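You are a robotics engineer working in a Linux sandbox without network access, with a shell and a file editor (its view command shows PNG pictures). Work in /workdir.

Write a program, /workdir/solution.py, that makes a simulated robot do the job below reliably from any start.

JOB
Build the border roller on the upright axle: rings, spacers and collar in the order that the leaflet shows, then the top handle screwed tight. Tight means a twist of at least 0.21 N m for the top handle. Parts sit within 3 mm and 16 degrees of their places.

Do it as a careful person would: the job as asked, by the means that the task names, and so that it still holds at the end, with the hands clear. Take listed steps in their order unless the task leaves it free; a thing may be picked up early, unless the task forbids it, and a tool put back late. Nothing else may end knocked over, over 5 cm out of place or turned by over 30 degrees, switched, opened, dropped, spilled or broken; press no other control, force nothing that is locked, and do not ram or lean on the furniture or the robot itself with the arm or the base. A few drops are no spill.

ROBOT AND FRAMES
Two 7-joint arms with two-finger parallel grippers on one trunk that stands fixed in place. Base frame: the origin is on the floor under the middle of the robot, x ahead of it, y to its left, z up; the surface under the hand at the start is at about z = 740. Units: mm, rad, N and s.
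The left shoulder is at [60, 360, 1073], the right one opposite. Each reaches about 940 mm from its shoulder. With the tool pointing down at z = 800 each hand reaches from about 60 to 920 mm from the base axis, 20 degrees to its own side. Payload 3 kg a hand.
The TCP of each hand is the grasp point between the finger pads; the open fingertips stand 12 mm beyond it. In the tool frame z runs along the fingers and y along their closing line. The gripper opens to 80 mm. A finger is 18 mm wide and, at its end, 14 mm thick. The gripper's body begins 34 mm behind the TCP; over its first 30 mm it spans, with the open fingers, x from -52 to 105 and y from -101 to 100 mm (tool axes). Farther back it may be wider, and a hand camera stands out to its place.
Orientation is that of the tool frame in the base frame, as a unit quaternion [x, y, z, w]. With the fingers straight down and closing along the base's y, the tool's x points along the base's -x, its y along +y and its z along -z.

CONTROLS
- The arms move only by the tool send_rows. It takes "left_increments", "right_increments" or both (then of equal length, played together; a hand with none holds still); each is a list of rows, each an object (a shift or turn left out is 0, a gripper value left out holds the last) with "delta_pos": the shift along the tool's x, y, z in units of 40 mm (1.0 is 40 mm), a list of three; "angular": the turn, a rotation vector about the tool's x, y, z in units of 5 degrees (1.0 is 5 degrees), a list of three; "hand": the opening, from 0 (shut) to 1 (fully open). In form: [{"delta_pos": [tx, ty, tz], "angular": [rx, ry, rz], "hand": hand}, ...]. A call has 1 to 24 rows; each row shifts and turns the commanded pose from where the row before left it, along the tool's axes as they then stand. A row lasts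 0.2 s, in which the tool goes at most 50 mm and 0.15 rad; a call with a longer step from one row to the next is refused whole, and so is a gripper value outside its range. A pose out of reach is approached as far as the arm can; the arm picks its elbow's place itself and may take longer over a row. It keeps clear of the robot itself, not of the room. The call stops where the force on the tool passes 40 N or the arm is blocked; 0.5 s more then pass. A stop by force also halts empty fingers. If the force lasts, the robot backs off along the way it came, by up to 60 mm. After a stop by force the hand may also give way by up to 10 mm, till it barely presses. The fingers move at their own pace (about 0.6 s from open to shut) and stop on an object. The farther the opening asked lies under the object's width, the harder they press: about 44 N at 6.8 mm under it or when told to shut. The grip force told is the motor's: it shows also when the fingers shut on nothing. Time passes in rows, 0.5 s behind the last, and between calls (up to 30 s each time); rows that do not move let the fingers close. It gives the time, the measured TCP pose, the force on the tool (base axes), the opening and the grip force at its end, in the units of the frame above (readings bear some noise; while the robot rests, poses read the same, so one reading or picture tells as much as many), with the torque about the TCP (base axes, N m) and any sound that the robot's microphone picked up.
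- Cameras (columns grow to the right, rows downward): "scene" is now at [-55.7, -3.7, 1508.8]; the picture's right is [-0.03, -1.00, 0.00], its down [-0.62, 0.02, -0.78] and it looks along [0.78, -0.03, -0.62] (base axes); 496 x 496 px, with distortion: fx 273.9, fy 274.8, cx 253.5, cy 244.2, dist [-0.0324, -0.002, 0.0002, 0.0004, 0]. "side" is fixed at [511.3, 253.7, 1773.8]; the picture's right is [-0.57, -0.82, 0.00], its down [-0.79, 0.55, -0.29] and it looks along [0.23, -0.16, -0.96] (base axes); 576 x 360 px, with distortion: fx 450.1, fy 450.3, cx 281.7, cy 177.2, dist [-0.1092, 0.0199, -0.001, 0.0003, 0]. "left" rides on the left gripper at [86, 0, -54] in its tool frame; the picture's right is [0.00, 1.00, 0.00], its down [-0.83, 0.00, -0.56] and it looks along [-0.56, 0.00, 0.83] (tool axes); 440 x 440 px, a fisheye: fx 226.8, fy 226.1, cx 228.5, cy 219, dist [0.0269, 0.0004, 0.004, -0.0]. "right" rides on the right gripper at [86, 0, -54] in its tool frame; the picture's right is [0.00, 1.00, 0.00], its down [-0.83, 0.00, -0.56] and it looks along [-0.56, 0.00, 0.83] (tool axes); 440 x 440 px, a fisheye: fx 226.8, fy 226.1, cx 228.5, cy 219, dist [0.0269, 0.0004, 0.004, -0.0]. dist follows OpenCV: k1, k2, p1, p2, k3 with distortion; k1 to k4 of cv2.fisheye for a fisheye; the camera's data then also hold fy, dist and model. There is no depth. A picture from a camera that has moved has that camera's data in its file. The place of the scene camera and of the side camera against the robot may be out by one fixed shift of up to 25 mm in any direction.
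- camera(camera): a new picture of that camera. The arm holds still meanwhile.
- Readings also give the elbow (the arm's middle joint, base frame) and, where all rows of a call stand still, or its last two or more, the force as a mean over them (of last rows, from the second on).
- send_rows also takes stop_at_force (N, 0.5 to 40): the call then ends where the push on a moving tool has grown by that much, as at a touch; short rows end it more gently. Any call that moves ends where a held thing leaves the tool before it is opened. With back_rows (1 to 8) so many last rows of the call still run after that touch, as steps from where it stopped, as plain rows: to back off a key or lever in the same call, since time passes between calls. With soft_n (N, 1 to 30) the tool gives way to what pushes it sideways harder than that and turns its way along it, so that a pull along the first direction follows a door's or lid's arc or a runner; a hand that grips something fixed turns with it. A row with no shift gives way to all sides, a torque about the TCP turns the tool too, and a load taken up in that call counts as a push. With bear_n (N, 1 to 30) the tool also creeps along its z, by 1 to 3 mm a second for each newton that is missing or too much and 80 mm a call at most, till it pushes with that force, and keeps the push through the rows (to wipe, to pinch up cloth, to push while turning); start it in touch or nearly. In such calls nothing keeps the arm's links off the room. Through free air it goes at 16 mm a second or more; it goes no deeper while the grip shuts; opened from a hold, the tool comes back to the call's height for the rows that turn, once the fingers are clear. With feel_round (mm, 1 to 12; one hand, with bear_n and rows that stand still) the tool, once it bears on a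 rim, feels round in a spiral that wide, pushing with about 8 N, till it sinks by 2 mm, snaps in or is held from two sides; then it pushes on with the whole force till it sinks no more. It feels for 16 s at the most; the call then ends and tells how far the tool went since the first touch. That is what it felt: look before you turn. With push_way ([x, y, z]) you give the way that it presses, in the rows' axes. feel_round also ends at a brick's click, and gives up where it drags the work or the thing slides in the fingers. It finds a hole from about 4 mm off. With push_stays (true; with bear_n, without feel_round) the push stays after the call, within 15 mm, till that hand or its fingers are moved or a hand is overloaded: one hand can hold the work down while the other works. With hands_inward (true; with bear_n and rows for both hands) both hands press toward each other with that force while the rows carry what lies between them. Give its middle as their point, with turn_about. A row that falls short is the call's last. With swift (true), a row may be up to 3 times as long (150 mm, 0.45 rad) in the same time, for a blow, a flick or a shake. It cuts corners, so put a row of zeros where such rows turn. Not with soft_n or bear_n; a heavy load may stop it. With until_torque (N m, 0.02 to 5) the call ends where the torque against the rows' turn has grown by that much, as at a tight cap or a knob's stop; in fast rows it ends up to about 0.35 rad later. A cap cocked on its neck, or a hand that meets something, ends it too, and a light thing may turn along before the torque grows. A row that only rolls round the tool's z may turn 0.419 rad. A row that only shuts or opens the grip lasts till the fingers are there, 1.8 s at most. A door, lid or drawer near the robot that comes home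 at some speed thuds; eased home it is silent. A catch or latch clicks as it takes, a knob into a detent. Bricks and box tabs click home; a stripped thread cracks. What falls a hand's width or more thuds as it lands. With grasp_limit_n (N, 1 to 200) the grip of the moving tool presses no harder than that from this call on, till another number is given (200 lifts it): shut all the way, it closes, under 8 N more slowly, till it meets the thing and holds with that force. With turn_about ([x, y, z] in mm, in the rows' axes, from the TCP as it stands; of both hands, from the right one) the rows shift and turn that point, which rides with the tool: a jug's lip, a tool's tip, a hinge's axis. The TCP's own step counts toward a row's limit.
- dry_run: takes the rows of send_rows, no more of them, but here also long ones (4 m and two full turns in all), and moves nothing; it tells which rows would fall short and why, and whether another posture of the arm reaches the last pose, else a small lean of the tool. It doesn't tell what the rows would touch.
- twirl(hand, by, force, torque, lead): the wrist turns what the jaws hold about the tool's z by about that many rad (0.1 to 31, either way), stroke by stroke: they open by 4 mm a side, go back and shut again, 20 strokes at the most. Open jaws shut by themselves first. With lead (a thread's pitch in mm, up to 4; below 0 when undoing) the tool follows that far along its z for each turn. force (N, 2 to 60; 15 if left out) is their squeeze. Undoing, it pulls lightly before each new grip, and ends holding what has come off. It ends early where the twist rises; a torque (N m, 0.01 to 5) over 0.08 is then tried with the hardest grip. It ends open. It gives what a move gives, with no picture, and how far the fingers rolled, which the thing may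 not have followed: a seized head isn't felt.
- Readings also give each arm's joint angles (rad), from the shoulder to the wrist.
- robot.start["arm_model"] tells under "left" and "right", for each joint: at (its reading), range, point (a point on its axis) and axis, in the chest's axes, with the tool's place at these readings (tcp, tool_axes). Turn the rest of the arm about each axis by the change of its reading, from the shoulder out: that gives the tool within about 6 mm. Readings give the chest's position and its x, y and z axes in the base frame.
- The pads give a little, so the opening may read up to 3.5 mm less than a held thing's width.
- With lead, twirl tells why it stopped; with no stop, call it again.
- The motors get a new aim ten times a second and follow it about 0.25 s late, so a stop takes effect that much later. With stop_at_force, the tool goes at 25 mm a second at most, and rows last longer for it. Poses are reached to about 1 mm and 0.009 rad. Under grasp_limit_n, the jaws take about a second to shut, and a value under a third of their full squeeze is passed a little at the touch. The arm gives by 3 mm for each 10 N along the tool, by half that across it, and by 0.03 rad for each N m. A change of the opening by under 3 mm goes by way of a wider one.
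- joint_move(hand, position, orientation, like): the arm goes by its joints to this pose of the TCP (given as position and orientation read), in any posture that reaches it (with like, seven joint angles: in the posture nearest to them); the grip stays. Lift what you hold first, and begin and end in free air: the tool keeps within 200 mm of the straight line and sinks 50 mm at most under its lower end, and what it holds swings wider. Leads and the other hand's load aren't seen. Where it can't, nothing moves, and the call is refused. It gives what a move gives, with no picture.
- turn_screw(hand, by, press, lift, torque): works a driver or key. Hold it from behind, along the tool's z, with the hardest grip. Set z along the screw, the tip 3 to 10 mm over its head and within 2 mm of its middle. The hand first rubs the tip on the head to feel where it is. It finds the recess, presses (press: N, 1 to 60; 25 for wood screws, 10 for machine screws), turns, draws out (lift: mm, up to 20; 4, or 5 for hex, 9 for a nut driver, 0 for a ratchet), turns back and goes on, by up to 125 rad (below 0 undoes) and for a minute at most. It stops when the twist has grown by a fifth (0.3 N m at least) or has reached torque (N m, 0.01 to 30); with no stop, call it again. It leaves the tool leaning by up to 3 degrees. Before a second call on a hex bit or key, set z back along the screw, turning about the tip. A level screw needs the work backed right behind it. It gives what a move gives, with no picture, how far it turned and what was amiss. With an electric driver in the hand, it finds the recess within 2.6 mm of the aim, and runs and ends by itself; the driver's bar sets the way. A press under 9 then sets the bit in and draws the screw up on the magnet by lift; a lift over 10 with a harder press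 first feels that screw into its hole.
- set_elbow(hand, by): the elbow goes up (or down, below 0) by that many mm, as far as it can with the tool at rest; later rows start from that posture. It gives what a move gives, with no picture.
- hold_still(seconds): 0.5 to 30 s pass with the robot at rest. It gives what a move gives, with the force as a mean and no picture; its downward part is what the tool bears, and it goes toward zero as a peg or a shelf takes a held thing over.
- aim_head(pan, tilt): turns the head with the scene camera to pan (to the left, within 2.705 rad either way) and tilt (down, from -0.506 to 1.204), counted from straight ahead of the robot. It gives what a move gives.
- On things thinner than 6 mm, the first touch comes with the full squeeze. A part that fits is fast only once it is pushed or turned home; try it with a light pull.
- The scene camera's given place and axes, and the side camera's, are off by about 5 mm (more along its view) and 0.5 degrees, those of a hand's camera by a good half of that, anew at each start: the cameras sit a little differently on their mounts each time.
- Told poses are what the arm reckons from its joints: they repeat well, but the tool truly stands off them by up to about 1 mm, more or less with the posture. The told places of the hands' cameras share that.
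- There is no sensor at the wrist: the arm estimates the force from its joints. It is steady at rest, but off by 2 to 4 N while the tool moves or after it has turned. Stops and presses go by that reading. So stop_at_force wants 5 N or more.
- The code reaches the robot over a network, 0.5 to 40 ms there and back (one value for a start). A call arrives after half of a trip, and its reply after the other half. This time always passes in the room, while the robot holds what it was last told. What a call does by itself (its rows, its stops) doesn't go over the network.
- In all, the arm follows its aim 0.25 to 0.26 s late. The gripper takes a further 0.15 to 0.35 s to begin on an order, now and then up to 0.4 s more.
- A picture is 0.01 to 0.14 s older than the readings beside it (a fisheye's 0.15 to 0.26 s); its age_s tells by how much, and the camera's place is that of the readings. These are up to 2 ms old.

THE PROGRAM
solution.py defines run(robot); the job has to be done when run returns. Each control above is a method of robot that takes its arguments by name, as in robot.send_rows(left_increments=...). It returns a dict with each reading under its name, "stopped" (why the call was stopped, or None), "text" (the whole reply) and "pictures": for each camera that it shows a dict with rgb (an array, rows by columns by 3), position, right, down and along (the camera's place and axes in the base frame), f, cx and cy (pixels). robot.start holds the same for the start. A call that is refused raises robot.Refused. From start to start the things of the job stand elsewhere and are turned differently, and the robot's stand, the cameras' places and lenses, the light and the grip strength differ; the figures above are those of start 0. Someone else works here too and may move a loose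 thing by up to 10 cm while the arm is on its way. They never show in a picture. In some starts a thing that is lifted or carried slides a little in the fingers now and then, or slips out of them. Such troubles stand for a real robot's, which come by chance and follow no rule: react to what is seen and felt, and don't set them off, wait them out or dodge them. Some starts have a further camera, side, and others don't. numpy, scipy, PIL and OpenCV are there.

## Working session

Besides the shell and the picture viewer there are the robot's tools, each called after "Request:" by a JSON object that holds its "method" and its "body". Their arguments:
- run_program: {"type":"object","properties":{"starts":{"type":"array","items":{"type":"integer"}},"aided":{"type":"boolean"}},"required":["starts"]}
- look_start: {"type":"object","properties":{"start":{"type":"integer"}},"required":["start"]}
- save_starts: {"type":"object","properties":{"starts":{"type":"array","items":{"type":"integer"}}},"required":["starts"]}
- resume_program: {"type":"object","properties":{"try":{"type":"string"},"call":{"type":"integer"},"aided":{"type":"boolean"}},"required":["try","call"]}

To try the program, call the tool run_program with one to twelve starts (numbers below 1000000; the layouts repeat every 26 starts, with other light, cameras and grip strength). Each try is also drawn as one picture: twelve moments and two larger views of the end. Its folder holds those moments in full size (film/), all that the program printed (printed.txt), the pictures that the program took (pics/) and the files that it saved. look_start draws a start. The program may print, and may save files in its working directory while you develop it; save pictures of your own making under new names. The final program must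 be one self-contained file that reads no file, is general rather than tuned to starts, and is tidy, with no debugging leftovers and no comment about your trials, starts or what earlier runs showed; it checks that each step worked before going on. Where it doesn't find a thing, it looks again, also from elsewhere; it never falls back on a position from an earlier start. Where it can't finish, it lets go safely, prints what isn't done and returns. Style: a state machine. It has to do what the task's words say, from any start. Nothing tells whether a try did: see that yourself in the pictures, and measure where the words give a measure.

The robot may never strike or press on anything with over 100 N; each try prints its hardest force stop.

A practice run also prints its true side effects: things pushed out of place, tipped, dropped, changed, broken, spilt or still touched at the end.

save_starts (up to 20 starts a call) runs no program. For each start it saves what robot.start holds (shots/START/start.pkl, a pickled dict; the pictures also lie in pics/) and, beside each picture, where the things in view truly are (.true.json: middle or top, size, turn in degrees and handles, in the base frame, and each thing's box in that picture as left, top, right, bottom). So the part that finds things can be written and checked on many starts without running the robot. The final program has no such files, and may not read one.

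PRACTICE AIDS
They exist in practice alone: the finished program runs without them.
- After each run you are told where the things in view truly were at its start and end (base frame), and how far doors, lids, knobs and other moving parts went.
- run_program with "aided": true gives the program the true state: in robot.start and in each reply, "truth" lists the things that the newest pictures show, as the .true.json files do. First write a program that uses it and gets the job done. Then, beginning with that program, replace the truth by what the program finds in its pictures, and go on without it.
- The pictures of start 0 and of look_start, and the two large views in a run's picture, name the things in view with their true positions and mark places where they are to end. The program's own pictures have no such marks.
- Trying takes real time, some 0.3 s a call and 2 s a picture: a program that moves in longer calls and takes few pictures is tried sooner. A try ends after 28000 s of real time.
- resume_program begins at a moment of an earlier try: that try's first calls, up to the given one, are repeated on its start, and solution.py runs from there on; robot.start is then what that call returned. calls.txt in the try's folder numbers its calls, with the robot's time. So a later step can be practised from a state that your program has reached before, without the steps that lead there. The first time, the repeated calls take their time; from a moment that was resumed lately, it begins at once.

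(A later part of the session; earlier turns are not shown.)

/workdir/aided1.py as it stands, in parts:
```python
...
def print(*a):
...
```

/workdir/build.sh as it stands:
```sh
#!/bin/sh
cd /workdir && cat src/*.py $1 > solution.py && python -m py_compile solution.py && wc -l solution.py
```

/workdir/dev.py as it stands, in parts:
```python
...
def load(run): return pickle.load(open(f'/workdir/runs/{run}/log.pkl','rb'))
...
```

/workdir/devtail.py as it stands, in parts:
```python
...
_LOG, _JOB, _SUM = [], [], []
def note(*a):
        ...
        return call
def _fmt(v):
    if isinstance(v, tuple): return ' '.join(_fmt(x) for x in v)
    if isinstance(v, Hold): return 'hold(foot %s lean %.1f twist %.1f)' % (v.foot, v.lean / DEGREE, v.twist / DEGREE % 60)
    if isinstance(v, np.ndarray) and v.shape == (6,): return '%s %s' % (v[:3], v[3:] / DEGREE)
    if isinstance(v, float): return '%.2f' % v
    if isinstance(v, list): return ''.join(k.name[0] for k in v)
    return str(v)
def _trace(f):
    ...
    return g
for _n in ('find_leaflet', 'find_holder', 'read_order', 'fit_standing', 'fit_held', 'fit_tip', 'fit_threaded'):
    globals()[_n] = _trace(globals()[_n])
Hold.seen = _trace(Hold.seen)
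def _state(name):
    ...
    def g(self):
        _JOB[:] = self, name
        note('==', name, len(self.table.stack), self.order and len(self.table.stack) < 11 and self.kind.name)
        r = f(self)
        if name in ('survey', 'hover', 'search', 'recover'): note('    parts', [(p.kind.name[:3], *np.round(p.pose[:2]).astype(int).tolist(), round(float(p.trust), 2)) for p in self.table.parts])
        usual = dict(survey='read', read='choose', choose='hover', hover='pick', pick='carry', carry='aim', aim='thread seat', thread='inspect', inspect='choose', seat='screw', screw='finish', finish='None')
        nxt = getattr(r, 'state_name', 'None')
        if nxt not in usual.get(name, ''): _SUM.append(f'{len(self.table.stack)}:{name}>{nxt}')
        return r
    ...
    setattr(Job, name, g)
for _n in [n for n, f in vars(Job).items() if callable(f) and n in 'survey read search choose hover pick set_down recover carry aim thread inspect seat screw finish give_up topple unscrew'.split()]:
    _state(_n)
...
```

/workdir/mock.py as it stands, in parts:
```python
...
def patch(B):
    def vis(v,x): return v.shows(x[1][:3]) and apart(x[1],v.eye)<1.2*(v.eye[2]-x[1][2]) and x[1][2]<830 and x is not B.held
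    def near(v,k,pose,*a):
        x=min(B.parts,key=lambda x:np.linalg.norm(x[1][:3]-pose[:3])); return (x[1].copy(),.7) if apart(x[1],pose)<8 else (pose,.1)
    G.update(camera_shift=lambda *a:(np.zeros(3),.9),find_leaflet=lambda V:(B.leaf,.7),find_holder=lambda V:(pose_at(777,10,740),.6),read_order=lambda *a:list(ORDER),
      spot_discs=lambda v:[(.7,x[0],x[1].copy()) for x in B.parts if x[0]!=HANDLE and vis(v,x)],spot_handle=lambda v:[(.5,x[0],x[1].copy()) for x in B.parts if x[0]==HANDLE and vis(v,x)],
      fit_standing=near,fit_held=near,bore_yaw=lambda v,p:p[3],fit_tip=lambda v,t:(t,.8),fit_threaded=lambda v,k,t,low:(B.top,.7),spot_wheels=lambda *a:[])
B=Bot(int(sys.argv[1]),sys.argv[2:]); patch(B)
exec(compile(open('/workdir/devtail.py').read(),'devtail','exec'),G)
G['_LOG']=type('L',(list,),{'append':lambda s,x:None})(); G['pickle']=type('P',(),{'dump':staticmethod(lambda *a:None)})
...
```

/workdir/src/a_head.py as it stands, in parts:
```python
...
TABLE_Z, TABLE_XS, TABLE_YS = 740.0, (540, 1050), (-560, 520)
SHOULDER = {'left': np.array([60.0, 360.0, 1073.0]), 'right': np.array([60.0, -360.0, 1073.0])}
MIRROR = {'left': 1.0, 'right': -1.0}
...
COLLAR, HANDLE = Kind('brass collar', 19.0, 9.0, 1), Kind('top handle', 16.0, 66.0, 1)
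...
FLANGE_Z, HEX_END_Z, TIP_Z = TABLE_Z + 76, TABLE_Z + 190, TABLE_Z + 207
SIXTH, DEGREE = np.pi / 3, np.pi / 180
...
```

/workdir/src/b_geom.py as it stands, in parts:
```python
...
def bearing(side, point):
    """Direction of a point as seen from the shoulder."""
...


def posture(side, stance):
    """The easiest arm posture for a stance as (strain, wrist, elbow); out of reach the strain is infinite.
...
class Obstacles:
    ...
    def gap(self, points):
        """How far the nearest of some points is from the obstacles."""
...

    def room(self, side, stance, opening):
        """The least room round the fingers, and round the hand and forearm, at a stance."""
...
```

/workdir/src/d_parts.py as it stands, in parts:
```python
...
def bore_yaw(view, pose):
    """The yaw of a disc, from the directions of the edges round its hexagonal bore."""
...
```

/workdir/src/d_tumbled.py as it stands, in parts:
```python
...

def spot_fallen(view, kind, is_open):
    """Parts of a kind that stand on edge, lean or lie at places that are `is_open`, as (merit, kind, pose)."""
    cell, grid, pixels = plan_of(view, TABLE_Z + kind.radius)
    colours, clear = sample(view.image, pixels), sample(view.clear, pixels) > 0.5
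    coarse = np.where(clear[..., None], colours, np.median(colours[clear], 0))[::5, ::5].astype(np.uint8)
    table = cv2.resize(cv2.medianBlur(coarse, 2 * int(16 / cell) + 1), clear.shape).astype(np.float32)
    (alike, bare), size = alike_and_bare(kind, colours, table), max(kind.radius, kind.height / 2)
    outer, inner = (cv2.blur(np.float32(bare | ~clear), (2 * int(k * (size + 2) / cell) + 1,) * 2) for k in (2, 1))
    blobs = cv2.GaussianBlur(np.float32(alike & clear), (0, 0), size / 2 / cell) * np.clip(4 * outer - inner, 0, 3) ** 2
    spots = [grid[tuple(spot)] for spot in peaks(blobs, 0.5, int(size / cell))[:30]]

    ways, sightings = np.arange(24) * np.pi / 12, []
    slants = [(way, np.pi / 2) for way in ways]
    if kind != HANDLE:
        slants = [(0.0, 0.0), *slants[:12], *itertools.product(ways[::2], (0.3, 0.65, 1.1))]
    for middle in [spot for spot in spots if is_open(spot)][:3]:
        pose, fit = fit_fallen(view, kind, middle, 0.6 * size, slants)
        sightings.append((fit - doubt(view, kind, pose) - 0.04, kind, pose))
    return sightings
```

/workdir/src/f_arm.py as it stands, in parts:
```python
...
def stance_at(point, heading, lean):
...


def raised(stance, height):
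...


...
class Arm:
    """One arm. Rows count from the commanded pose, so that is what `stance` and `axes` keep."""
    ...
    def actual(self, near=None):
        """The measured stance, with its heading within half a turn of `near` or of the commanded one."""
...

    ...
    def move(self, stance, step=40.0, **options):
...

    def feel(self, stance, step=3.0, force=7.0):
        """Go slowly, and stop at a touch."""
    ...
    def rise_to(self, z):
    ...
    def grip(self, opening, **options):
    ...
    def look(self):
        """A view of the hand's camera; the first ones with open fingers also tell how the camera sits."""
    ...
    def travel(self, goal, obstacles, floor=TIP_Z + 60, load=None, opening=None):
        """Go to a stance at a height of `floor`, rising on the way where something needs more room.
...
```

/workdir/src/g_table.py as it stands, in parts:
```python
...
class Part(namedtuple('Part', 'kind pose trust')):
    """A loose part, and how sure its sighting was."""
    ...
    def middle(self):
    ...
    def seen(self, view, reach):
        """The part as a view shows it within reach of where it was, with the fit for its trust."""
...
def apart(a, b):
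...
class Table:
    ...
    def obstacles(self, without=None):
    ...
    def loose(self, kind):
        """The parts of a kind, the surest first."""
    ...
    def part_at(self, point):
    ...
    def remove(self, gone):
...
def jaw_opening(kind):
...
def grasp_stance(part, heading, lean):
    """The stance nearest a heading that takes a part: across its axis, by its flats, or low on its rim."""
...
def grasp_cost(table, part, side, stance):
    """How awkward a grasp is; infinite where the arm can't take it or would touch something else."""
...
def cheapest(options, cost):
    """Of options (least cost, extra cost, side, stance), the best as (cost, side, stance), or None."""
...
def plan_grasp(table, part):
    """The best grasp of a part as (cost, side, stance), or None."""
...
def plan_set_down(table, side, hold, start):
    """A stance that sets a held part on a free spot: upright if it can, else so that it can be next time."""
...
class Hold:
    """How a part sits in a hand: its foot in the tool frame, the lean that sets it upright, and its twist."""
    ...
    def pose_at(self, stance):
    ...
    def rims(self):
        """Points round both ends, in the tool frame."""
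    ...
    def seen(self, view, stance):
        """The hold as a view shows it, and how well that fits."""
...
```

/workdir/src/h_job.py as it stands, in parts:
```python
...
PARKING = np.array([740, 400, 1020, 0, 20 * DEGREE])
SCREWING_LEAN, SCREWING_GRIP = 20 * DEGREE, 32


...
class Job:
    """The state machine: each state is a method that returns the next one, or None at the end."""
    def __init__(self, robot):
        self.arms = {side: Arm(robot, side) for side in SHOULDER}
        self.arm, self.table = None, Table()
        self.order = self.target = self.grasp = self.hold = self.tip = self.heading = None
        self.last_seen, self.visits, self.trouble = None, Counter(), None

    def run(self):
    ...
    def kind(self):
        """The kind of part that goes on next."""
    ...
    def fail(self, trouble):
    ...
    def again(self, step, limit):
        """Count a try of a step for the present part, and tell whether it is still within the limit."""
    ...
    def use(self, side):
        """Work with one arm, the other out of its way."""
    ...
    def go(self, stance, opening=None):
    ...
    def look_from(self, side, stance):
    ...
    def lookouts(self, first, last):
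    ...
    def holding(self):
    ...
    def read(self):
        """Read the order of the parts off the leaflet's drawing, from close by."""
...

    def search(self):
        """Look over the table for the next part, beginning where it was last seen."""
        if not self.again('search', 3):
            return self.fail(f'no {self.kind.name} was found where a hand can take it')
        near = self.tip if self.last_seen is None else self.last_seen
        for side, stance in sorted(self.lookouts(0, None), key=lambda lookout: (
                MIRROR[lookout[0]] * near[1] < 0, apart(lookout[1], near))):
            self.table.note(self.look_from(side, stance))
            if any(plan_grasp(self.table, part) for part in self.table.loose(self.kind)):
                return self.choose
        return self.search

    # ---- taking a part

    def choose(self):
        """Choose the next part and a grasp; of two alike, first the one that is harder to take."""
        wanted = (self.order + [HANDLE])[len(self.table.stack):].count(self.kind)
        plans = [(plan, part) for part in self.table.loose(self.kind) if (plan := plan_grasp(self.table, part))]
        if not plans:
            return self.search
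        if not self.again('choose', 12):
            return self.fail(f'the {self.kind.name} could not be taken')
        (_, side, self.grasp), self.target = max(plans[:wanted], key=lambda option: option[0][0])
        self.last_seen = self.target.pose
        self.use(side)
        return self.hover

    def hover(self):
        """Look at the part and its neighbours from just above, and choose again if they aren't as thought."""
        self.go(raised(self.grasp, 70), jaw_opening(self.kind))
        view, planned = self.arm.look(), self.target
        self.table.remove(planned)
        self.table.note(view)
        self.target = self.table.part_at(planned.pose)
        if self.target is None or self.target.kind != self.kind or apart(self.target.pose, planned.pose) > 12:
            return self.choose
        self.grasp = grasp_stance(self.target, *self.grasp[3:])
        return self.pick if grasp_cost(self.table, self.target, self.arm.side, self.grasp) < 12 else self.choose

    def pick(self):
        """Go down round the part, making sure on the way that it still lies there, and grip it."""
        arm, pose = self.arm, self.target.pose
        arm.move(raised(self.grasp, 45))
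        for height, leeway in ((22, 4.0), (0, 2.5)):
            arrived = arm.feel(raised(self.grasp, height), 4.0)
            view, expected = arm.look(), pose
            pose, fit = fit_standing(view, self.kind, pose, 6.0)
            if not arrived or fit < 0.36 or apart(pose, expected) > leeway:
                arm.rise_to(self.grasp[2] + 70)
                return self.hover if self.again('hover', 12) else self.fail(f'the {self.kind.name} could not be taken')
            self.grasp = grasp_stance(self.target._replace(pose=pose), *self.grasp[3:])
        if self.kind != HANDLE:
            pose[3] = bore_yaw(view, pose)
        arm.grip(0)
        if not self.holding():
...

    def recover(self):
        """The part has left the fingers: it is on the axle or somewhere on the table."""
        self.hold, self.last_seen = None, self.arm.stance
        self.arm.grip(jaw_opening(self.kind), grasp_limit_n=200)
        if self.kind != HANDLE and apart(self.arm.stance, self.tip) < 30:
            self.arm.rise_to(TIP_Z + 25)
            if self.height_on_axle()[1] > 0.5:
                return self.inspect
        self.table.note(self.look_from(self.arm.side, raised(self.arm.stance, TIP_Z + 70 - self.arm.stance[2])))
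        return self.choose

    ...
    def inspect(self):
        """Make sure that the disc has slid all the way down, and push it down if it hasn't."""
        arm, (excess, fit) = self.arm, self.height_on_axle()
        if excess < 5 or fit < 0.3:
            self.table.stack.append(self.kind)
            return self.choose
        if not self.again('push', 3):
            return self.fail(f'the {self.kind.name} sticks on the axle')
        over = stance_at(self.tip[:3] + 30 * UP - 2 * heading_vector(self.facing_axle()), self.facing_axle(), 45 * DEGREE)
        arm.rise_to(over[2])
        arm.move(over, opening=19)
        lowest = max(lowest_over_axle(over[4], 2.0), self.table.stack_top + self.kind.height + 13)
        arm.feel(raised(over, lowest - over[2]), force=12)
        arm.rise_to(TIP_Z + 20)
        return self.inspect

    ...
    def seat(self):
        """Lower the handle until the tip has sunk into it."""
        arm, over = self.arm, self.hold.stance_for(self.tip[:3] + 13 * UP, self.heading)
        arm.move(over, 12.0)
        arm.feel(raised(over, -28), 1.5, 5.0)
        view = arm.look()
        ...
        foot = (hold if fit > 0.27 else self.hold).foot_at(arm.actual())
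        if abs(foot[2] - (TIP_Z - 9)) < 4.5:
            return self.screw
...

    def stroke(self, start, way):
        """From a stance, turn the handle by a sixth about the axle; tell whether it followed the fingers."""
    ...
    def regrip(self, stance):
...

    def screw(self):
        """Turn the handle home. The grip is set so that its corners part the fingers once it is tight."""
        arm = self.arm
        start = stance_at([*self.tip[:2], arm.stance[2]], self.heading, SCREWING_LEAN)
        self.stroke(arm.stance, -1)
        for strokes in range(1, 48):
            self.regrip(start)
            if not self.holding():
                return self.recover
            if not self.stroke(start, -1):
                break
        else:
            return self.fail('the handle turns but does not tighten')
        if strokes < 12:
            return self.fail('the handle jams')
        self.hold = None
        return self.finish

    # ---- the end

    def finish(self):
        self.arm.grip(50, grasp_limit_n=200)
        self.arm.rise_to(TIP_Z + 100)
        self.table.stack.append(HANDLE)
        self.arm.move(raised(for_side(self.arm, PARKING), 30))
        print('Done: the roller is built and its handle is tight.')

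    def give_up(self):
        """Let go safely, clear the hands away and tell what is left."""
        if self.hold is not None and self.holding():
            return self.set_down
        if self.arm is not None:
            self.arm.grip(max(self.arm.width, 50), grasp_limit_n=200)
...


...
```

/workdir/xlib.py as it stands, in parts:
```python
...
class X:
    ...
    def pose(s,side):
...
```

```bash
cd /workdir && python - <<'E'
s=open('src/h_job.py').read()
def swap(start,end,new):
    global s
    a=s.index(start); b=s.index(end,a); s=s[:a]+new+s[b:]
s=s.replace("""        self.last_seen, self.visits, self.trouble = None, Counter(), None
""","""        self.last_seen, self.lookouts_left, self.visits, self.strokes, self.trouble = None, [], Counter(), 0, None
""")
swap("    def search(self):","    # ---- taking a part",'''    def search(self):
        """Look for the next part from one more place, the places near where it was last seen first."""
        if not self.lookouts_left:
            if not self.again('search', 3):
                return self.fail(f'no {self.kind.name} was found where a hand can take it')
            near = self.tip if self.last_seen is None else self.last_seen
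            self.lookouts_left = sorted(self.lookouts(0, None), key=lambda lookout: (
                MIRROR[lookout[0]] * near[1] < 0, apart(lookout[1], near)))
        self.table.note(self.look_from(*self.lookouts_left.pop(0)), self.kind)
        return self.choose

''')
swap("    def choose(self):","    def recover(self):",'''    def choose(self):
        """Choose the next part and a grasp; of two alike, first the one that is harder to take."""
        wanted = (self.order + [HANDLE])[len(self.table.stack):].count(self.kind)
        plans = [(plan, part) for part in self.table.loose(self.kind) if (plan := plan_grasp(self.table, part))]
        if not plans:
            return self.search
        (_, side, self.grasp), self.target = max(plans[:wanted], key=lambda option: option[0][0])
        self.last_seen = self.target.middle
        self.use(side)
        return self.hover

    def hover(self):
        """Look at the part and its neighbours from just above, and choose again if they aren't as thought."""
        arm, planned, over = self.arm, self.target, raised(self.grasp, 70)
        may_have_fallen = not self.again('glance', 1) or planned.fallen
        if not self.again('hover', 24):
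            return self.fail(f'the {self.kind.name} could not be taken')
        if apart(arm.stance, over) < 30 and abs(arm.stance[3] - over[3]) < 0.3 and arm.stance[2] < over[2] + 30:
            arm.move(over, opening=jaw_opening(self.kind))
        else:
            self.go(over, jaw_opening(self.kind))
        self.table.remove(planned)
        self.table.note(arm.look(), self.kind if may_have_fallen else None)
        self.target = self.table.part_at(planned.middle)
        if self.target is None or self.target.kind != self.kind or self.target.fallen != planned.fallen:
            return self.choose
        grasp = grasp_stance(self.target, *self.grasp[3:])
        if (apart(grasp, self.grasp) > 12 or abs(grasp[3] - self.grasp[3]) > 0.6
                or grasp_cost(self.table, self.target, arm.side, grasp) == np.inf):
            return self.choose
        self.grasp = grasp
        return self.pick

    def pick(self):
        """Go down round the part, making sure on the way that it still lies there, and grip it."""
        arm, part = self.arm, self.target
        arm.move(raised(self.grasp, 45))
        for height, step, leeway in ((22, 4.0, 4.0), (0, 3.0, 2.5)):
            arm.feel(raised(self.grasp, height), step)
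            view, expected = arm.look(), part
            part = part.seen(view, 6.0)
            if (arm.actual()[2] > self.grasp[2] + height + 2.5 or part.trust < 0.36 - 0.1 * part.fallen
                    or apart(part.middle, expected.middle) > leeway + 2 * part.fallen):
                arm.rise_to(self.grasp[2] + 70)
                return self.hover
            self.grasp = grasp_stance(part, *self.grasp[3:])
        if self.kind != HANDLE:
            part.pose[3] = bore_yaw(view, part.pose)
        arm.grip(0)
        if not self.holding():
            arm.grip(jaw_opening(self.kind))
            arm.rise_to(self.grasp[2] + 70)
            return self.hover
        self.hold = Hold(self.kind, part.pose, arm.actual())
        self.hold.foot[1] = 0.0
        self.table.remove(self.target)
        return self.set_down if self.target.fallen else self.carry

    def put_on_table(self):
        arm, hold = self.arm, self.hold
        plan = plan_set_down(self.table, arm.side, hold, arm.stance)
        stance = self.grasp if plan is None else plan[2]
        arm.travel(raised(stance, 25), self.table.obstacles(), TABLE_Z + 110, hold.rims())
        if self.holding():
            arm.feel(raised(stance, -6), 2.0, 5.0)
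            arm.grip(jaw_opening(self.kind))
            arm.rise_to(stance[2] + 70)

    def set_down(self):
        """Put a part that had fallen over or is badly held upright on the table, to take it anew."""
        self.put_on_table()
        return self.recover

''')
s=s.replace("""        self.hold, self.last_seen = None, self.arm.stance
""","""        self.hold, self.last_seen, self.lookouts_left = None, self.arm.stance, []
""")
s=s.replace("self.table.note(self.look_from(self.arm.side, raised(self.arm.stance, TIP_Z + 70 - self.arm.stance[2])))",
"above = raised(self.arm.stance, TIP_Z + 70 - self.arm.stance[2])\n        self.table.note(self.look_from(self.arm.side, above), self.kind)")
s=s.replace("""            self.table.stack.append(self.kind)
            return self.choose
""","""            self.table.stack.append(self.kind)
            self.last_seen, self.lookouts_left = None, []
            return self.choose
""")
swap("    def screw(self):","    # ---- the end",'''    def screw(self):
        """Turn the handle home. The grip is set so that its corners part the fingers once it is tight."""
        arm, self.hold = self.arm, None
        self.grasp = stance_at([*self.tip[:2], arm.stance[2]], self.heading, SCREWING_LEAN)
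        self.stroke(arm.stance, -1)
        for self.strokes in range(1, MOST_STROKES):
            self.regrip(self.grasp)
            if not self.holding():
                return self.recover
            if not self.stroke(self.grasp, -1):
                return self.finish if self.strokes >= FEWEST_STROKES else self.unscrew
        return self.unscrew

    def unscrew(self):
        """Take off a handle that jams before it is home or never gets tight, to set it on anew."""
        arm, start = self.arm, self.grasp - [0, 0, 0, SIXTH, 0]
        if not self.again('unscrew', 2):
            return self.fail('the handle could not be screwed home')
        arm.grip(0, grasp_limit_n=200)
        arm.move(self.grasp, touching=True)
        for _ in range(self.strokes + 2):
            self.regrip(start)
            self.stroke(start, 1)
        arm.grip(0, grasp_limit_n=200)
        hold = Hold(HANDLE, pose_at(*self.tip[:2], TIP_Z - SOCKET + HANDLE.height, self.heading + SIXTH / 2), arm.actual())
        if not arm.feel(raised(arm.stance, 25), 2.0, 10.0):
            return self.fail('the handle sticks on the axle')
        self.hold = hold
        return self.aim

''')
s=s.replace("abs(foot[2] - (TIP_Z - 9)) < 4.5","abs(foot[2] - (TIP_Z - SOCKET)) < 4.5")
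s=s.replace("SCREWING_LEAN, SCREWING_GRIP = 20 * DEGREE, 32\n","""# The handle sinks by SOCKET before its thread takes; from there it is about 25 strokes of a sixth turn home.
SOCKET, FEWEST_STROKES, MOST_STROKES = 9.0, 16, 42
SCREWING_LEAN, SCREWING_GRIP = 20 * DEGREE, 32
""")
s=s.replace("""        if self.hold is not None and self.holding():
            return self.set_down
""","""        if self.hold is not None and self.holding():
            self.put_on_table()
""")
open('src/h_job.py','w').write(s)
s=open('devtail.py').read()
s=s.replace("'fit_standing', ","").replace("Hold.seen = _trace(Hold.seen)","Hold.seen = _trace(Hold.seen); Part.seen = _trace(Part.seen)")
s=s.replace("def _fmt(v):\n","def _fmt(v):\n    if isinstance(v, Part): return 'part %s %s %.2f' % (v.middle, v.pose[3:] / DEGREE, v.trust)\n")
s=s.replace("*np.round(p.pose[:2]).astype(int).tolist(), round(float(p.trust), 2))","*np.round(p.middle[:2]).astype(int).tolist(), round(float(p.trust), 2), *(['tilt%d' % (np.hypot(*p.pose[4:]) / DEGREE)] * int(p.fallen)))")
s=s.replace("give_up topple unscrew","give_up drag unscrew")
open('devtail.py','w').write(s)
s=open('mock.py').read()
s=s.replace("fit_standing=near,","fit_disc=near,fit_handle=lambda v,p,r:near(v,0,p),").replace("spot_wheels","spot_fallen")
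open('mock.py','w').write(s)
E
for a in "3" "7 slip move" "20 move"; do python mock.py $a; done
```

```text
Done: the roller is built and its handle is tight.
ODD 
3 11 parts; time 502 calls 413 worst 16 ('inspect', array([748.,   1., 963.])) infeasible rows 0 drop 62
Done: the roller is built and its handle is tight.
ODD 0:pick>hover 0:hover>choose 0:carry>recover 0:recover>choose 0:choose>search 0:search>choose
7 11 parts; time 543 calls 447 worst 13 ('carry', array([ 700., -148.,  775.])) infeasible rows 0 drop 70
Done: the roller is built and its handle is tight.
ODD 0:pick>hover 0:hover>choose
20 11 parts; time 557 calls 435 worst 16 ('inspect', array([748.,   1., 963.])) infeasible rows 0 drop 62
```

```bash
cd /workdir && cat > e7.py <<'E'


_follow, _survey, _stroke, _fail = Arm.follow, Job.survey, Job.stroke, Job.fail
_E = dict(done=set())
def _tumble(J):
    T, rng, seen = J.table, _E['rng'], []
    for part in sorted(T.parts, key=lambda p: (p.kind == HANDLE, p.pose[1] < 0)):
        kind = part.kind; options = []
        if kind != HANDLE and (rng.random() < 0.5 or kind in seen): continue
        for side in SHOULDER:
            for tw in np.arange(-60, 330, 10) * DEGREE:
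                st = grasp_stance(part, bearing(side, part.pose) + MIRROR[side] * tw, (45 if kind == HANDLE else -25) * DEGREE)
                options.append((posture(side, st)[0], 0, side, st))
        plan = cheapest([o for o in options if MIRROR[o[2]] * o[3][1] > -60], lambda side, st: grasp_cost(T, part, side, st))
        if plan is None or plan[0] > 8: continue
        side, st = plan[1:]; lean = (-20 if kind == HANDLE else 62) * DEGREE; ob = T.obstacles(part)
        for k in range(1500):
            spot = np.array([rng.uniform(640, 880), MIRROR[side] * rng.uniform(60, 380), max(760, 741 + kind.radius) + 15 * (kind == HANDLE)])
            s2 = stance_at(spot, bearing(side, spot) + MIRROR[side] * rng.uniform(-0.5, 3.3), lean)
            if ob.gap(spot[None] - [0, 0, 20]) > 60 and posture(side, s2)[0] < 3 and min(ob.room(side, s2, 70)) > 1: break
        else: continue
        seen.append(kind); J.use(side); arm = J.arm
        J.go(raised(st, 60), jaw_opening(kind)); part2 = part.seen(arm.look(), 8); st = grasp_stance(part2, *st[3:])
        arm.feel(st); arm.grip(0); hold = Hold(kind, part2.pose, arm.actual()); T.remove(part)
        arm.travel(raised(s2, 20), ob, 860, hold.rims()); arm.feel(s2, 2.0, 5.0); arm.grip(jaw_opening(kind)); arm.rise_to(850)
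        T.note(arm.look(), kind); note('PUT', kind.name, s2[:3], s2[3] / DEGREE); _SUM.append('PUT(%s)' % kind.name[:3])
def survey(self):
    r = _survey(self); seed = int(abs(self.arms['left'].robot.start['left_position'][0]) * 10)
    _E.update(rng=np.random.default_rng(seed), mode='edge' if seed % 3 == 0 else 'drop'); _SUM.append(_E['mode'])
    if _E['mode'] == 'edge': _tumble(self)
    return r
survey.state_name = 'survey'; Job.survey = survey
def follow(self, stances, *a, **k):
    if _JOB and _JOB[1] == 'carry' and _E['mode'] == 'drop' and len(stances) > 8:
        n = (len(_JOB[0].table.stack), len(_JOB[0].order))
        if n not in _E['done']:
            _E['done'].add(n); i = _E['rng'].integers(3, len(stances) - 1)
            if not _follow(self, stances[:i]): return False
            _follow(self, stances[i:i + 4], self.width + 12); note('DROP', _JOB[0].kind.name, self.stance[:3]); return False
    return _follow(self, stances, *a, **k)
Arm.follow = follow
def stroke(self, start, way):
    if _E['mode'] == 'edge' and self.strokes == 5 and way < 0 and 'jam' not in _E['done']:
        _E['done'].add('jam'); self.arm.move(start - [0, 0, 0.5, 0.35, 0], touching=True); return False
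    return _stroke(self, start, way)
Job.stroke = stroke
_seat = Job.seat
def seat(self):
    if len(self.order) < 10: self.put_on_table(); return None
    return _seat(self)
seat.state_name = 'seat'; Job.seat = seat
def fail(self, trouble):
    _SUM.append('FAIL(%s)' % trouble); note('FAIL', trouble)
    if self.order and self.kind != HANDLE and not (self.hold and self.holding()):
        self.order.pop(len(self.table.stack)); self.visits.clear(); self.lookouts_left = []; return self.choose
    return _fail(self, trouble)
Job.fail = fail
E
cat devtail.py e7.py > /tmp/tail.py; ./build.sh /tmp/tail.py
python - <<'E'
import pickle
for n in range(26):
    s=pickle.load(open(f'/workdir/shots/{n}/start.pkl','rb')); print(n,int(abs(s['left_position'][0])*10)%3,end='; ')
E
sed "s|'/workdir/devtail.py'|'/tmp/tail.py'|" mock.py > /tmp/mock2.py; for a in 1 2 3; do python /tmp/mock2.py $a 2>&1 | tail -4 | cut -c1-300; done
```

```text
1603 solution.py
0 0; 1 0; 2 2; 3 0; 4 1; 5 0; 6 1; 7 2; 8 0; 9 0; 10 1; 11 2; 12 2; 13 1; 14 0; 15 2; 16 0; 17 0; 18 2; 19 2; 20 2; 21 0; 22 1; 23 2; 24 2; 25 0; Done: the roller is built and its handle is tight.
ODD edge PUT(gre) PUT(yel) PUT(blu) PUT(red) PUT(top) 10:screw>unscrew 10:unscrew>aim
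1 11 parts; time 741 calls 570 worst 18 ('inspect', array([748.,  18., 963.])) infeasible rows 0 drop 68
Not done, as no top handle was found where a hand can take it. Still to fit: top handle.
ODD drop 0:carry>recover 0:recover>choose 0:pick>hover 0:pick>hover 0:pick>hover 0:pick>hover 0:pick>hover 0:pick>hover 0:pick>hover 0:pick>hover 0:pick>hover 0:pick>hover 0:pick>hover 0:pick>hover 0:pick>hover 0:pick>hover 0:pick>hover 0:pick>hover 0:pick>hover 0:pick>hover 0:pick>hover 0:pick>hove
2 11 parts; time 1957 calls 2464 worst -24 ('carry', array([756., -56., 852.])) infeasible rows 0 drop 62
Done: the roller is built and its handle is tight.
ODD edge PUT(bla) PUT(gre) PUT(yel) PUT(blu) PUT(red) PUT(top) 10:screw>unscrew 10:unscrew>aim
3 11 parts; time 761 calls 583 worst 16 ('inspect', array([748.,   1., 963.])) infeasible rows 0 drop 66
```

Request:
{"method": "run_program", "body": {"starts": [1,16,17,2,18,19], "aided": true}}

```text
start 1: the program ran to its end; ended at 1140 s after 739 calls; force stops 0; side effects: none; picture: runs/018_start1/film.png
truly, at the start (base frame, mm): line pattern ring middle [835.0, 231.0, 746.0], turned -106.0 degrees; short spacer middle [640.0, -151.0, 744.0], turned -107.0 degrees; wave pattern ring middle [694.0, -70.0, 746.0], turned -84.0 degrees; long spacer middle [876.0, 373.0, 747.0], turned -31.0 degrees; dot pattern ring middle [808.0, -243.0, 746.0], turned 8.0 degrees; long spacer middle [764.0, -153.0, 747.0], turned -4.0 degrees; diamond pattern ring middle [660.0, 37.0, 746.0], turned -11.0 degrees; short spacer middle [747.0, 130.0, 744.0], turned 26.0 degrees; bar pattern ring middle [745.0, 262.0, 746.0], turned 75.0 degrees; brass collar middle [705.0, -321.0, 744.0], turned 40.0 degrees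; top handle middle [877.0, -310.0, 773.0], turned 101.0 degrees; roller axle middle [777.0, 10.0, 845.0], turned -90.0 degrees; border roller leaflet middle [983.0, 111.0, 873.0], turned -91.0 degrees
truly, at the end (base frame, mm): line pattern ring middle [777.0, 10.0, 822.0], turned 87.0 degrees; short spacer middle [777.0, 10.0, 907.0], turned -34.0 degrees; wave pattern ring middle [777.0, 10.0, 843.0], turned -93.0 degrees; long spacer middle [777.0, 10.0, 856.0], turned -93.0 degrees; dot pattern ring middle [777.0, 10.0, 870.0], turned 147.0 degrees; long spacer middle [777.0, 10.0, 883.0], turned 87.0 degrees; diamond pattern ring middle [777.0, 10.0, 897.0], turned -93.0 degrees; short spacer middle [777.0, 10.0, 832.0], turned 27.0 degrees; bar pattern ring middle [777.0, 10.0, 918.0], turned -94.0 degrees; brass collar middle [777.0, 10.0, 928.0], turned 26.0 degrees; top handle middle [777.0, 10.0, 966.0], turned 95.0 degrees; short bar middle [747.0, -597.0, 756.0], turned 0.0 degrees; long bar middle [747.0, -649.0, 756.0], turned 0.0 degrees; bar rest middle [747.0, -675.0, 746.0], turned -90.0 degrees; short bar middle [747.0, -701.0, 756.0], turned 0.0 degrees; border roller leaflet middle [983.0, 111.0, 873.0], turned -91.0 degrees
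Done: the roller is built and its handle is tight.
ODD edge PUT(yel) PUT(bla) PUT(gre) PUT(red) PUT(top) 0:pick>set_down 0:set_down>recover 0:recover>choose 4:pick>set_down 4:set_down>recover 4:recover>choose 6:pick>set_down 6:set_down>recover 6:recover>choose 8:pick>set_down 8:set_down>recover 8:recover>choose 10:hover>choose 10:pick>hover 10:pick>hover 10:pick>hover 10:pick>hover 10:pick>hover 10:pick>hover 10:pick>set_down 10:set_down>recover 10:recover>choose 10:choose>search 10:search>choose 10:screw>unscrew 10:unscrew>aim

start 16: the program ran to its end; ended at 1006 s after 647 calls; force stops 0; side effects: none; picture: runs/018_start16/film.png
truly, at the start (base frame, mm): line pattern ring middle [845.0, 307.0, 746.0], turned -85.0 degrees; short spacer middle [749.0, -257.0, 744.0], turned -72.0 degrees; wave pattern ring middle [676.0, -152.0, 746.0], turned -64.0 degrees; long spacer middle [702.0, 326.0, 747.0], turned -22.0 degrees; dot pattern ring middle [843.0, -235.0, 746.0], turned -41.0 degrees; long spacer middle [861.0, -83.0, 747.0], turned -28.0 degrees; diamond pattern ring middle [611.0, 110.0, 746.0], turned 11.0 degrees; short spacer middle [763.0, 204.0, 744.0], turned 63.0 degrees; bar pattern ring middle [638.0, 231.0, 746.0], turned 80.0 degrees; brass collar middle [599.0, -207.0, 744.0], turned 61.0 degrees; top handle middle [712.0, -324.0, 773.0], turned 80.0 degrees; roller axle middle [777.0, 10.0, 845.0], turned -90.0 degrees
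truly, at the end (base frame, mm): line pattern ring middle [777.0, 10.0, 822.0], turned -153.0 degrees; short spacer middle [777.0, 10.0, 832.0], turned 27.0 degrees; wave pattern ring middle [777.0, 10.0, 843.0], turned 27.0 degrees; long spacer middle [777.0, 10.0, 883.0], turned -152.0 degrees; dot pattern ring middle [777.0, 10.0, 870.0], turned 28.0 degrees; long spacer middle [777.0, 10.0, 856.0], turned -32.0 degrees; diamond pattern ring middle [777.0, 10.0, 897.0], turned -33.0 degrees; short spacer middle [777.0, 10.0, 907.0], turned 27.0 degrees; bar pattern ring middle [777.0, 10.0, 918.0], turned -33.0 degrees; brass collar middle [777.0, 10.0, 928.0], turned 146.0 degrees; top handle middle [777.0, 10.0, 966.0], turned -76.0 degrees; short bar middle [747.0, -597.0, 756.0], turned 0.0 degrees; long bar middle [747.0, -649.0, 756.0], turned 0.0 degrees; bar rest middle [747.0, -675.0, 746.0], turned -90.0 degrees; short bar middle [747.0, -701.0, 756.0], turned 0.0 degrees; border roller leaflet middle [1069.0, 203.0, 873.0], turned -106.0 degrees
Done: the roller is built and its handle is tight.
ODD edge PUT(gre) PUT(blu) PUT(red) PUT(top) 2:pick>set_down 2:set_down>recover 2:recover>choose 4:pick>set_down 4:set_down>recover 4:recover>choose 6:pick>set_down 6:set_down>recover 6:recover>choose 10:hover>choose 10:pick>hover 10:pick>set_down 10:set_down>recover 10:recover>choose 10:screw>unscrew 10:unscrew>aim

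start 17: the program ran to its end; ended at 865 s after 507 calls; force stops 0; side effects: none; picture: runs/018_start17/film.png
truly, at the start (base frame, mm): line pattern ring middle [817.0, 233.0, 746.0], turned -71.0 degrees; short spacer middle [791.0, -137.0, 744.0], turned -55.0 degrees; wave pattern ring middle [625.0, -147.0, 746.0], turned -74.0 degrees; long spacer middle [756.0, 397.0, 747.0], turned -53.0 degrees; dot pattern ring middle [810.0, -243.0, 746.0], turned -41.0 degrees; long spacer middle [703.0, -180.0, 747.0], turned -36.0 degrees; diamond pattern ring middle [686.0, 64.0, 746.0], turned -20.0 degrees; short spacer middle [810.0, 137.0, 744.0], turned 3.0 degrees; bar pattern ring middle [642.0, 214.0, 746.0], turned 72.0 degrees; brass collar middle [678.0, -339.0, 744.0], turned 95.0 degrees; top handle middle [819.0, -375.0, 773.0], turned 105.0 degrees
truly, at the end (base frame, mm): line pattern ring middle [776.0, 10.0, 822.0], turned -90.0 degrees; short spacer middle [777.0, 10.0, 907.0], turned -92.0 degrees; wave pattern ring middle [777.0, 10.0, 843.0], turned -30.0 degrees; long spacer middle [777.0, 11.0, 883.0], turned -150.0 degrees; dot pattern ring middle [777.0, 11.0, 869.0], turned 30.0 degrees; long spacer middle [777.0, 10.0, 856.0], turned 28.0 degrees; diamond pattern ring middle [777.0, 10.0, 896.0], turned -31.0 degrees; short spacer middle [777.0, 10.0, 832.0], turned 29.0 degrees; bar pattern ring middle [777.0, 10.0, 917.0], turned -32.0 degrees; brass collar middle [777.0, 10.0, 928.0], turned -151.0 degrees; top handle middle [655.0, -251.0, 754.0], turned 107.0 degrees; short bar middle [747.0, -597.0, 756.0], turned 0.0 degrees; long bar middle [747.0, -649.0, 756.0], turned 0.0 degrees; bar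 rest middle [747.0, -675.0, 746.0], turned -90.0 degrees; short bar middle [747.0, -701.0, 756.0], turned 0.0 degrees
ODD edge PUT(top) 10:hover>choose 10:choose>search 10:search>choose 10:choose>search 10:search>choose 10:hover>choose 10:choose>search 10:search>choose 10:hover>choose 10:choose>search 10:search>choose 10:pick>hover 10:hover>choose 10:choose>search 10:search>choose 10:choose>search 10:search>choose 10:choose>search 10:search>choose 10:choose>search 10:search>choose 10:choose>search 10:search>choose 10:choose>search 10:search>choose 10:hover>choose 10:choose>search 10:search>choose 10:hover>choose 10:choose>search 10:search>choose 10:choose>search 10:search>choose 10:choose>search 10:search>choose 10:choose>search 10:search>choose 10:choose>search 10:search>choose 10:choose>search 10:search>choose 10:pick>hover 10:hover>choose 10:choose>search 10:search>choose 10:choose>search 10:search>choose 10:hover>choose 10:choose>search 10:search>choose 10:choose>search 10:search>choose 10:hover>choose 10:choose>search 10:search>choose 10:choose>search 10:search>choose 10:choose>search 10:search>choose 10:choose>search 10:search>choose 10:hover>choose 10:choose>search 10:search>choose 10:choose>search 10:search>choose 10:hover>choose 10:choose>search 10:search>choose 10:choose>search 10:search>choose 10:choose>search 10:search>choose 10:choose>search 10:search>choose 10:choose>search 10:search>choose 10:choose>search 10:search>choose 10:hover>choose 10:choose>search 10:search>choose 10:choose>search 10:search>choose 10:hover>choose 10:choose>search 10:search>choose 10:choose>search 10:search>choose 10:hover>choose 10:choose>search 10:search>choose 10:choose>search 10:search>choose 10:choose>search 10:search>choose 10:choose>search 10:search>choose 10:choose>search 10:search>choose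 10:hover>choose 10:choose>search 10:search>choose 10:choose>search 10:search>choose 10:choose>search 10:search>choose 10:choose>search 10:search>choose 10:choose>search 10:search>choose 10:choose>search 10:search>choose 10:choose>search FAIL(no top handle was found where a hand can take it) 10:search>give_up

start 2: the program ran to its end; ended at 1042 s after 721 calls; force stops 0; side effects: none; picture: runs/018_start2/film.png
truly, at the start (base frame, mm): line pattern ring middle [808.0, 252.0, 746.0], turned -86.0 degrees; short spacer middle [679.0, -269.0, 744.0], turned -68.0 degrees; wave pattern ring middle [627.0, -74.0, 746.0], turned -60.0 degrees; long spacer middle [670.0, 356.0, 747.0], turned -9.0 degrees; dot pattern ring middle [835.0, -277.0, 746.0], turned -6.0 degrees; long spacer middle [761.0, -99.0, 747.0], turned -38.0 degrees; diamond pattern ring middle [647.0, 143.0, 746.0], turned -7.0 degrees; short spacer middle [862.0, 122.0, 744.0], turned 14.0 degrees; bar pattern ring middle [648.0, 251.0, 746.0], turned 15.0 degrees; brass collar middle [624.0, -258.0, 744.0], turned 91.0 degrees; top handle middle [900.0, -350.0, 773.0], turned 71.0 degrees; roller axle middle [777.0, 10.0, 845.0], turned -90.0 degrees
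truly, at the end (base frame, mm): line pattern ring middle [777.0, 11.0, 822.0], turned -150.0 degrees; short spacer middle [777.0, 11.0, 832.0], turned 30.0 degrees; wave pattern ring middle [777.0, 10.0, 843.0], turned 90.0 degrees; long spacer middle [777.0, 11.0, 871.0], turned 150.0 degrees; dot pattern ring middle [923.0, -70.0, 746.0], turned 146.0 degrees; long spacer middle [777.0, 11.0, 856.0], turned -30.0 degrees; diamond pattern ring middle [777.0, 11.0, 884.0], turned -90.0 degrees; short spacer middle [777.0, 10.0, 895.0], turned -31.0 degrees; bar pattern ring middle [777.0, 11.0, 905.0], turned -90.0 degrees; brass collar middle [777.0, 10.0, 916.0], turned -91.0 degrees; top handle middle [713.0, -80.0, 754.0], turned 48.0 degrees; short bar middle [747.0, -597.0, 756.0], turned 0.0 degrees; long bar middle [747.0, -649.0, 756.0], turned 0.0 degrees; bar rest middle [747.0, -675.0, 746.0], turned -90.0 degrees; short bar middle [747.0, -701.0, 756.0], turned 0.0 degrees; border roller leaflet middle [1053.0, 206.0, 873.0], turned -73.0 degrees
4:choose>search 4:search>choose 4:choose>search 4:search>choose 4:choose>search 4:search>choose 4:choose>search 4:search>choose 4:choose>search 4:search>choose 4:choose>search 4:search>choose 4:choose>search 4:search>choose 4:choose>search 4:search>choose 4:choose>search 4:search>choose 4:choose>search 4:search>choose 4:choose>search 4:search>choose 4:choose>search 4:search>choose 4:choose>search 4:search>choose 4:choose>search 4:search>choose 4:choose>search 4:search>choose 4:choose>search 4:search>choose 4:choose>search FAIL(no red ring was found where a hand can take it) 4:search>choose HEARD(thud) 4:carry>recover 4:recover>choose HEARD(thud) 5:carry>recover 5:recover>choose 6:carry>recover 6:recover>choose 7:carry>recover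 7:recover>choose 8:carry>recover 8:recover>choose HEARD(thud) 9:carry>recover 9:recover>choose 9:choose>search 9:search>choose 9:choose>search 9:search>choose 9:choose>search 9:search>choose 9:choose>search 9:search>choose 9:choose>search 9:search>choose 9:choose>search 9:search>choose 9:choose>search 9:search>choose 9:choose>search 9:search>choose 9:hover>choose 9:choose>search 9:search>choose 9:choose>search 9:search>choose 9:choose>search 9:search>choose 9:choose>search 9:search>choose 9:choose>search 9:search>choose 9:choose>search 9:search>choose 9:choose>search 9:search>choose 9:choose>search 9:search>choose 9:choose>search 9:search>choose 9:choose>search 9:search>choose 9:choose>search 9:search>choose 9:choose>search 9:search>choose 9:choose>search 9:search>choose 9:choose>search 9:search>choose 9:choose>search 9:search>choose 9:choose>search 9:search>choose 9:choose>search 9:search>choose 9:choose>search 9:search>choose 9:choose>search 9:search>choose 9:hover>choose 9:choose>search 9:search>choose 9:choose>search 9:search>choose 9:choose>search 9:search>choose 9:choose>search 9:search>choose 9:choose>search 9:search>choose 9:choose>search 9:search>choose 9:choose>search 9:search>choose 9:choose>search 9:search>choose 9:choose>search 9:search>choose 9:choose>search 9:search>choose 9:choose>search 9:search>choose 9:choose>search 9:search>choose 9:choose>search 9:search>choose 9:choose>search 9:search>choose 9:choose>search 9:search>choose 9:choose>search 9:search>choose 9:choose>search 9:search>choose 9:choose>search 9:search>choose 9:choose>search 9:search>choose 9:choose>search 9:search>choose 9:choose>search 9:search>choose 9:choose>search FAIL(no top handle was found where a hand can take it) 9:search>give_up 9:give_up>None

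start 18: the program ran to its end; ended at 1137 s after 742 calls; force stops 0; side effects: none; picture: runs/018_start18/film.png
truly, at the start (base frame, mm): line pattern ring middle [842.0, 239.0, 746.0], turned -101.0 degrees; short spacer middle [849.0, -182.0, 744.0], turned -74.0 degrees; wave pattern ring middle [683.0, -91.0, 746.0], turned -89.0 degrees; long spacer middle [809.0, 351.0, 747.0], turned -43.0 degrees; dot pattern ring middle [700.0, -180.0, 746.0], turned -2.0 degrees; long spacer middle [787.0, -192.0, 747.0], turned 32.0 degrees; diamond pattern ring middle [612.0, 71.0, 746.0], turned -1.0 degrees; short spacer middle [711.0, 134.0, 744.0], turned 37.0 degrees; bar pattern ring middle [761.0, 266.0, 746.0], turned 50.0 degrees; brass collar middle [616.0, -241.0, 744.0], turned 73.0 degrees; top handle middle [907.0, -327.0, 773.0], turned 92.0 degrees; roller axle middle [777.0, 10.0, 845.0], turned -90.0 degrees
truly, at the end (base frame, mm): line pattern ring middle [777.0, 11.0, 822.0], turned -90.0 degrees; short spacer middle [777.0, 10.0, 832.0], turned -90.0 degrees; wave pattern ring middle [777.0, 10.0, 843.0], turned -90.0 degrees; long spacer middle [777.0, 10.0, 871.0], turned -148.0 degrees; dot pattern ring middle [625.0, 55.0, 758.0], turned -86.0 degrees; long spacer middle [777.0, 10.0, 856.0], turned 92.0 degrees; diamond pattern ring middle [612.0, 71.0, 746.0], turned -1.0 degrees; short spacer middle [776.0, 10.0, 883.0], turned 32.0 degrees; bar pattern ring middle [777.0, 11.0, 893.0], turned -90.0 degrees; brass collar middle [777.0, 10.0, 904.0], turned -89.0 degrees; top handle middle [700.0, -101.0, 773.0], turned 112.0 degrees; roller axle middle [777.0, 10.0, 845.0], turned -90.0 degrees;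 border roller leaflet middle [1004.0, 225.0, 873.0], turned -86.0 degrees
choose>search 4:search>choose 4:hover>choose 4:choose>search 4:search>choose 4:hover>choose 4:pick>hover 4:hover>choose 4:choose>search 4:search>choose 4:choose>search 4:search>choose 4:hover>choose 4:pick>hover 4:hover>choose 4:choose>search 4:search>choose 4:choose>search 4:search>choose 4:hover>choose 4:hover>choose 4:choose>search 4:search>choose 4:choose>search 4:search>choose 4:choose>search 4:search>choose 4:pick>hover 4:hover>choose 4:choose>search 4:search>choose 4:pick>hover 4:hover>choose 4:choose>search 4:search>choose 4:choose>search 4:search>choose 4:hover>choose FAIL(the red ring could not be taken) 4:hover>choose 4:carry>recover 4:recover>choose 5:choose>search 5:search>choose 5:choose>search 5:search>choose 5:choose>search 5:search>choose 5:choose>search 5:search>choose 5:choose>search 5:search>choose 5:choose>search 5:search>choose 5:choose>search 5:search>choose 5:choose>search 5:search>choose 5:choose>search 5:search>choose 5:choose>search 5:search>choose 5:choose>search 5:search>choose 5:choose>search 5:search>choose 5:choose>search 5:search>choose 5:choose>search 5:search>choose 5:choose>search 5:search>choose 5:choose>search 5:search>choose 5:choose>search 5:search>choose 5:choose>search 5:search>choose 5:choose>search 5:search>choose 5:choose>search 5:search>choose 5:choose>search 5:search>choose 5:choose>search 5:search>choose 5:choose>search 5:search>choose 5:choose>search 5:search>choose 5:choose>search 5:search>choose 5:choose>search 5:search>choose 5:choose>search 5:search>choose 5:choose>search 5:search>choose 5:choose>search 5:search>choose 5:choose>search 5:search>choose 5:choose>search 5:search>choose 5:choose>search 5:search>choose 5:choose>search 5:search>choose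 5:choose>search 5:search>choose 5:choose>search 5:search>choose 5:choose>search 5:search>choose 5:choose>search 5:search>choose 5:choose>search 5:search>choose 5:choose>search 5:search>choose 5:choose>search 5:search>choose 5:choose>search 5:search>choose 5:choose>search 5:search>choose 5:choose>search 5:search>choose 5:choose>search 5:search>choose 5:choose>search 5:search>choose 5:choose>search 5:search>choose 5:choose>search 5:search>choose 5:choose>search 5:search>choose 5:choose>search FAIL(no green ring was found where a hand can take it) 5:search>choose HEARD(thud) 5:carry>recover 5:recover>choose 5:aim>set_down 5:set_down>recover 5:recover>choose HEARD(thud) 6:carry>recover 6:recover>choose 7:carry>recover 7:recover>choose 8:carry>recover 8:recover>choose

start 19: the program ran to its end; ended at 1487 s after 984 calls; force stops 0; side effects: none; picture: runs/018_start19/film.png
truly, at the start (base frame, mm): line pattern ring middle [822.0, 263.0, 746.0], turned -90.0 degrees; short spacer middle [683.0, -183.0, 744.0], turned -76.0 degrees; wave pattern ring middle [635.0, -82.0, 746.0], turned -65.0 degrees; long spacer middle [658.0, 329.0, 747.0], turned -37.0 degrees; dot pattern ring middle [808.0, -291.0, 746.0], turned -22.0 degrees; long spacer middle [746.0, -114.0, 747.0], turned 32.0 degrees; diamond pattern ring middle [607.0, 113.0, 746.0], turned 34.0 degrees; short spacer middle [805.0, 116.0, 744.0], turned 26.0 degrees; bar pattern ring middle [623.0, 198.0, 746.0], turned 82.0 degrees; brass collar middle [604.0, -210.0, 744.0], turned 80.0 degrees; top handle middle [660.0, -365.0, 773.0], turned 84.0 degrees; roller axle middle [777.0, 10.0, 845.0], turned -90.0 degrees
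truly, at the end (base frame, mm): line pattern ring middle [777.0, 10.0, 822.0], turned 150.0 degrees; short spacer middle [777.0, 11.0, 832.0], turned 31.0 degrees; wave pattern ring middle [777.0, 10.0, 843.0], turned -149.0 degrees; long spacer middle [777.0, 10.0, 883.0], turned -148.0 degrees; dot pattern ring middle [777.0, 10.0, 869.0], turned -88.0 degrees; long spacer middle [776.0, 10.0, 856.0], turned -90.0 degrees; diamond pattern ring middle [777.0, 10.0, 896.0], turned -90.0 degrees; short spacer middle [767.0, 89.0, 744.0], turned 90.0 degrees; bar pattern ring middle [750.0, 77.0, 753.0], turned -5.0 degrees; brass collar middle [732.0, -32.0, 747.0], turned -152.0 degrees; top handle middle [658.0, -98.0, 773.0], turned 144.0 degrees; roller axle middle [777.0, 10.0, 845.0], turned -90.0 degrees; border roller leaflet middle [1026.0, 231.0, 873.0], turned -77.0 degrees
arch>choose 7:choose>search 7:search>choose 7:choose>search 7:search>choose 7:choose>search 7:search>choose 7:choose>search 7:search>choose 7:choose>search 7:search>choose 7:choose>search 7:search>choose 7:choose>search 7:search>choose 7:choose>search 7:search>choose 7:choose>search 7:search>choose 7:choose>search FAIL(no short brown spacer was found where a hand can take it) 7:search>choose HEARD(thud) 7:carry>recover 7:recover>choose 7:pick>hover 7:pick>hover 7:pick>hover 7:pick>hover 7:pick>hover 7:pick>hover 7:pick>hover 7:pick>hover 7:pick>hover 7:pick>hover 7:pick>hover 7:pick>hover 7:pick>hover 7:pick>hover 7:hover>choose 7:pick>hover 7:pick>hover 7:pick>hover 7:pick>hover 7:pick>hover 7:pick>hover 7:pick>hover 7:pick>hover FAIL(the yellow ring could not be taken) 7:hover>choose HEARD(thud) 7:carry>recover 7:recover>choose 7:choose>search 7:search>choose 7:choose>search 7:search>choose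 7:choose>search 7:search>choose 7:choose>search 7:search>choose 7:choose>search 7:search>choose 7:choose>search 7:search>choose 7:choose>search 7:search>choose 7:choose>search 7:search>choose 7:choose>search 7:search>choose 7:choose>search 7:search>choose 7:choose>search 7:search>choose 7:choose>search 7:search>choose 7:choose>search 7:search>choose 7:choose>search 7:search>choose 7:choose>search 7:search>choose 7:choose>search 7:search>choose 7:choose>search 7:search>choose 7:choose>search 7:search>choose 7:choose>search 7:search>choose 7:choose>search 7:search>choose 7:choose>search 7:search>choose 7:choose>search 7:search>choose 7:choose>search 7:search>choose 7:choose>search 7:search>choose 7:choose>search 7:search>choose 7:choose>search 7:search>choose 7:choose>search 7:search>choose 7:choose>search 7:search>choose 7:choose>search 7:search>choose 7:choose>search 7:search>choose 7:choose>search 7:search>choose 7:choose>search 7:search>choose 7:choose>search 7:search>choose 7:choose>search 7:search>choose 7:choose>search 7:search>choose 7:choose>search 7:search>choose 7:choose>search 7:search>choose 7:choose>search 7:search>choose 7:choose>search 7:search>choose 7:choose>search 7:search>choose 7:choose>search 7:search>choose 7:choose>search 7:search>choose 7:choose>search 7:search>choose 7:choose>search 7:search>choose 7:choose>search 7:search>choose 7:choose>search 7:search>choose 7:choose>search 7:search>choose 7:choose>search 7:search>choose 7:choose>search FAIL(no brass collar was found where a hand can take it) 7:search>choose 7:carry>recover 7:recover>choose
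```

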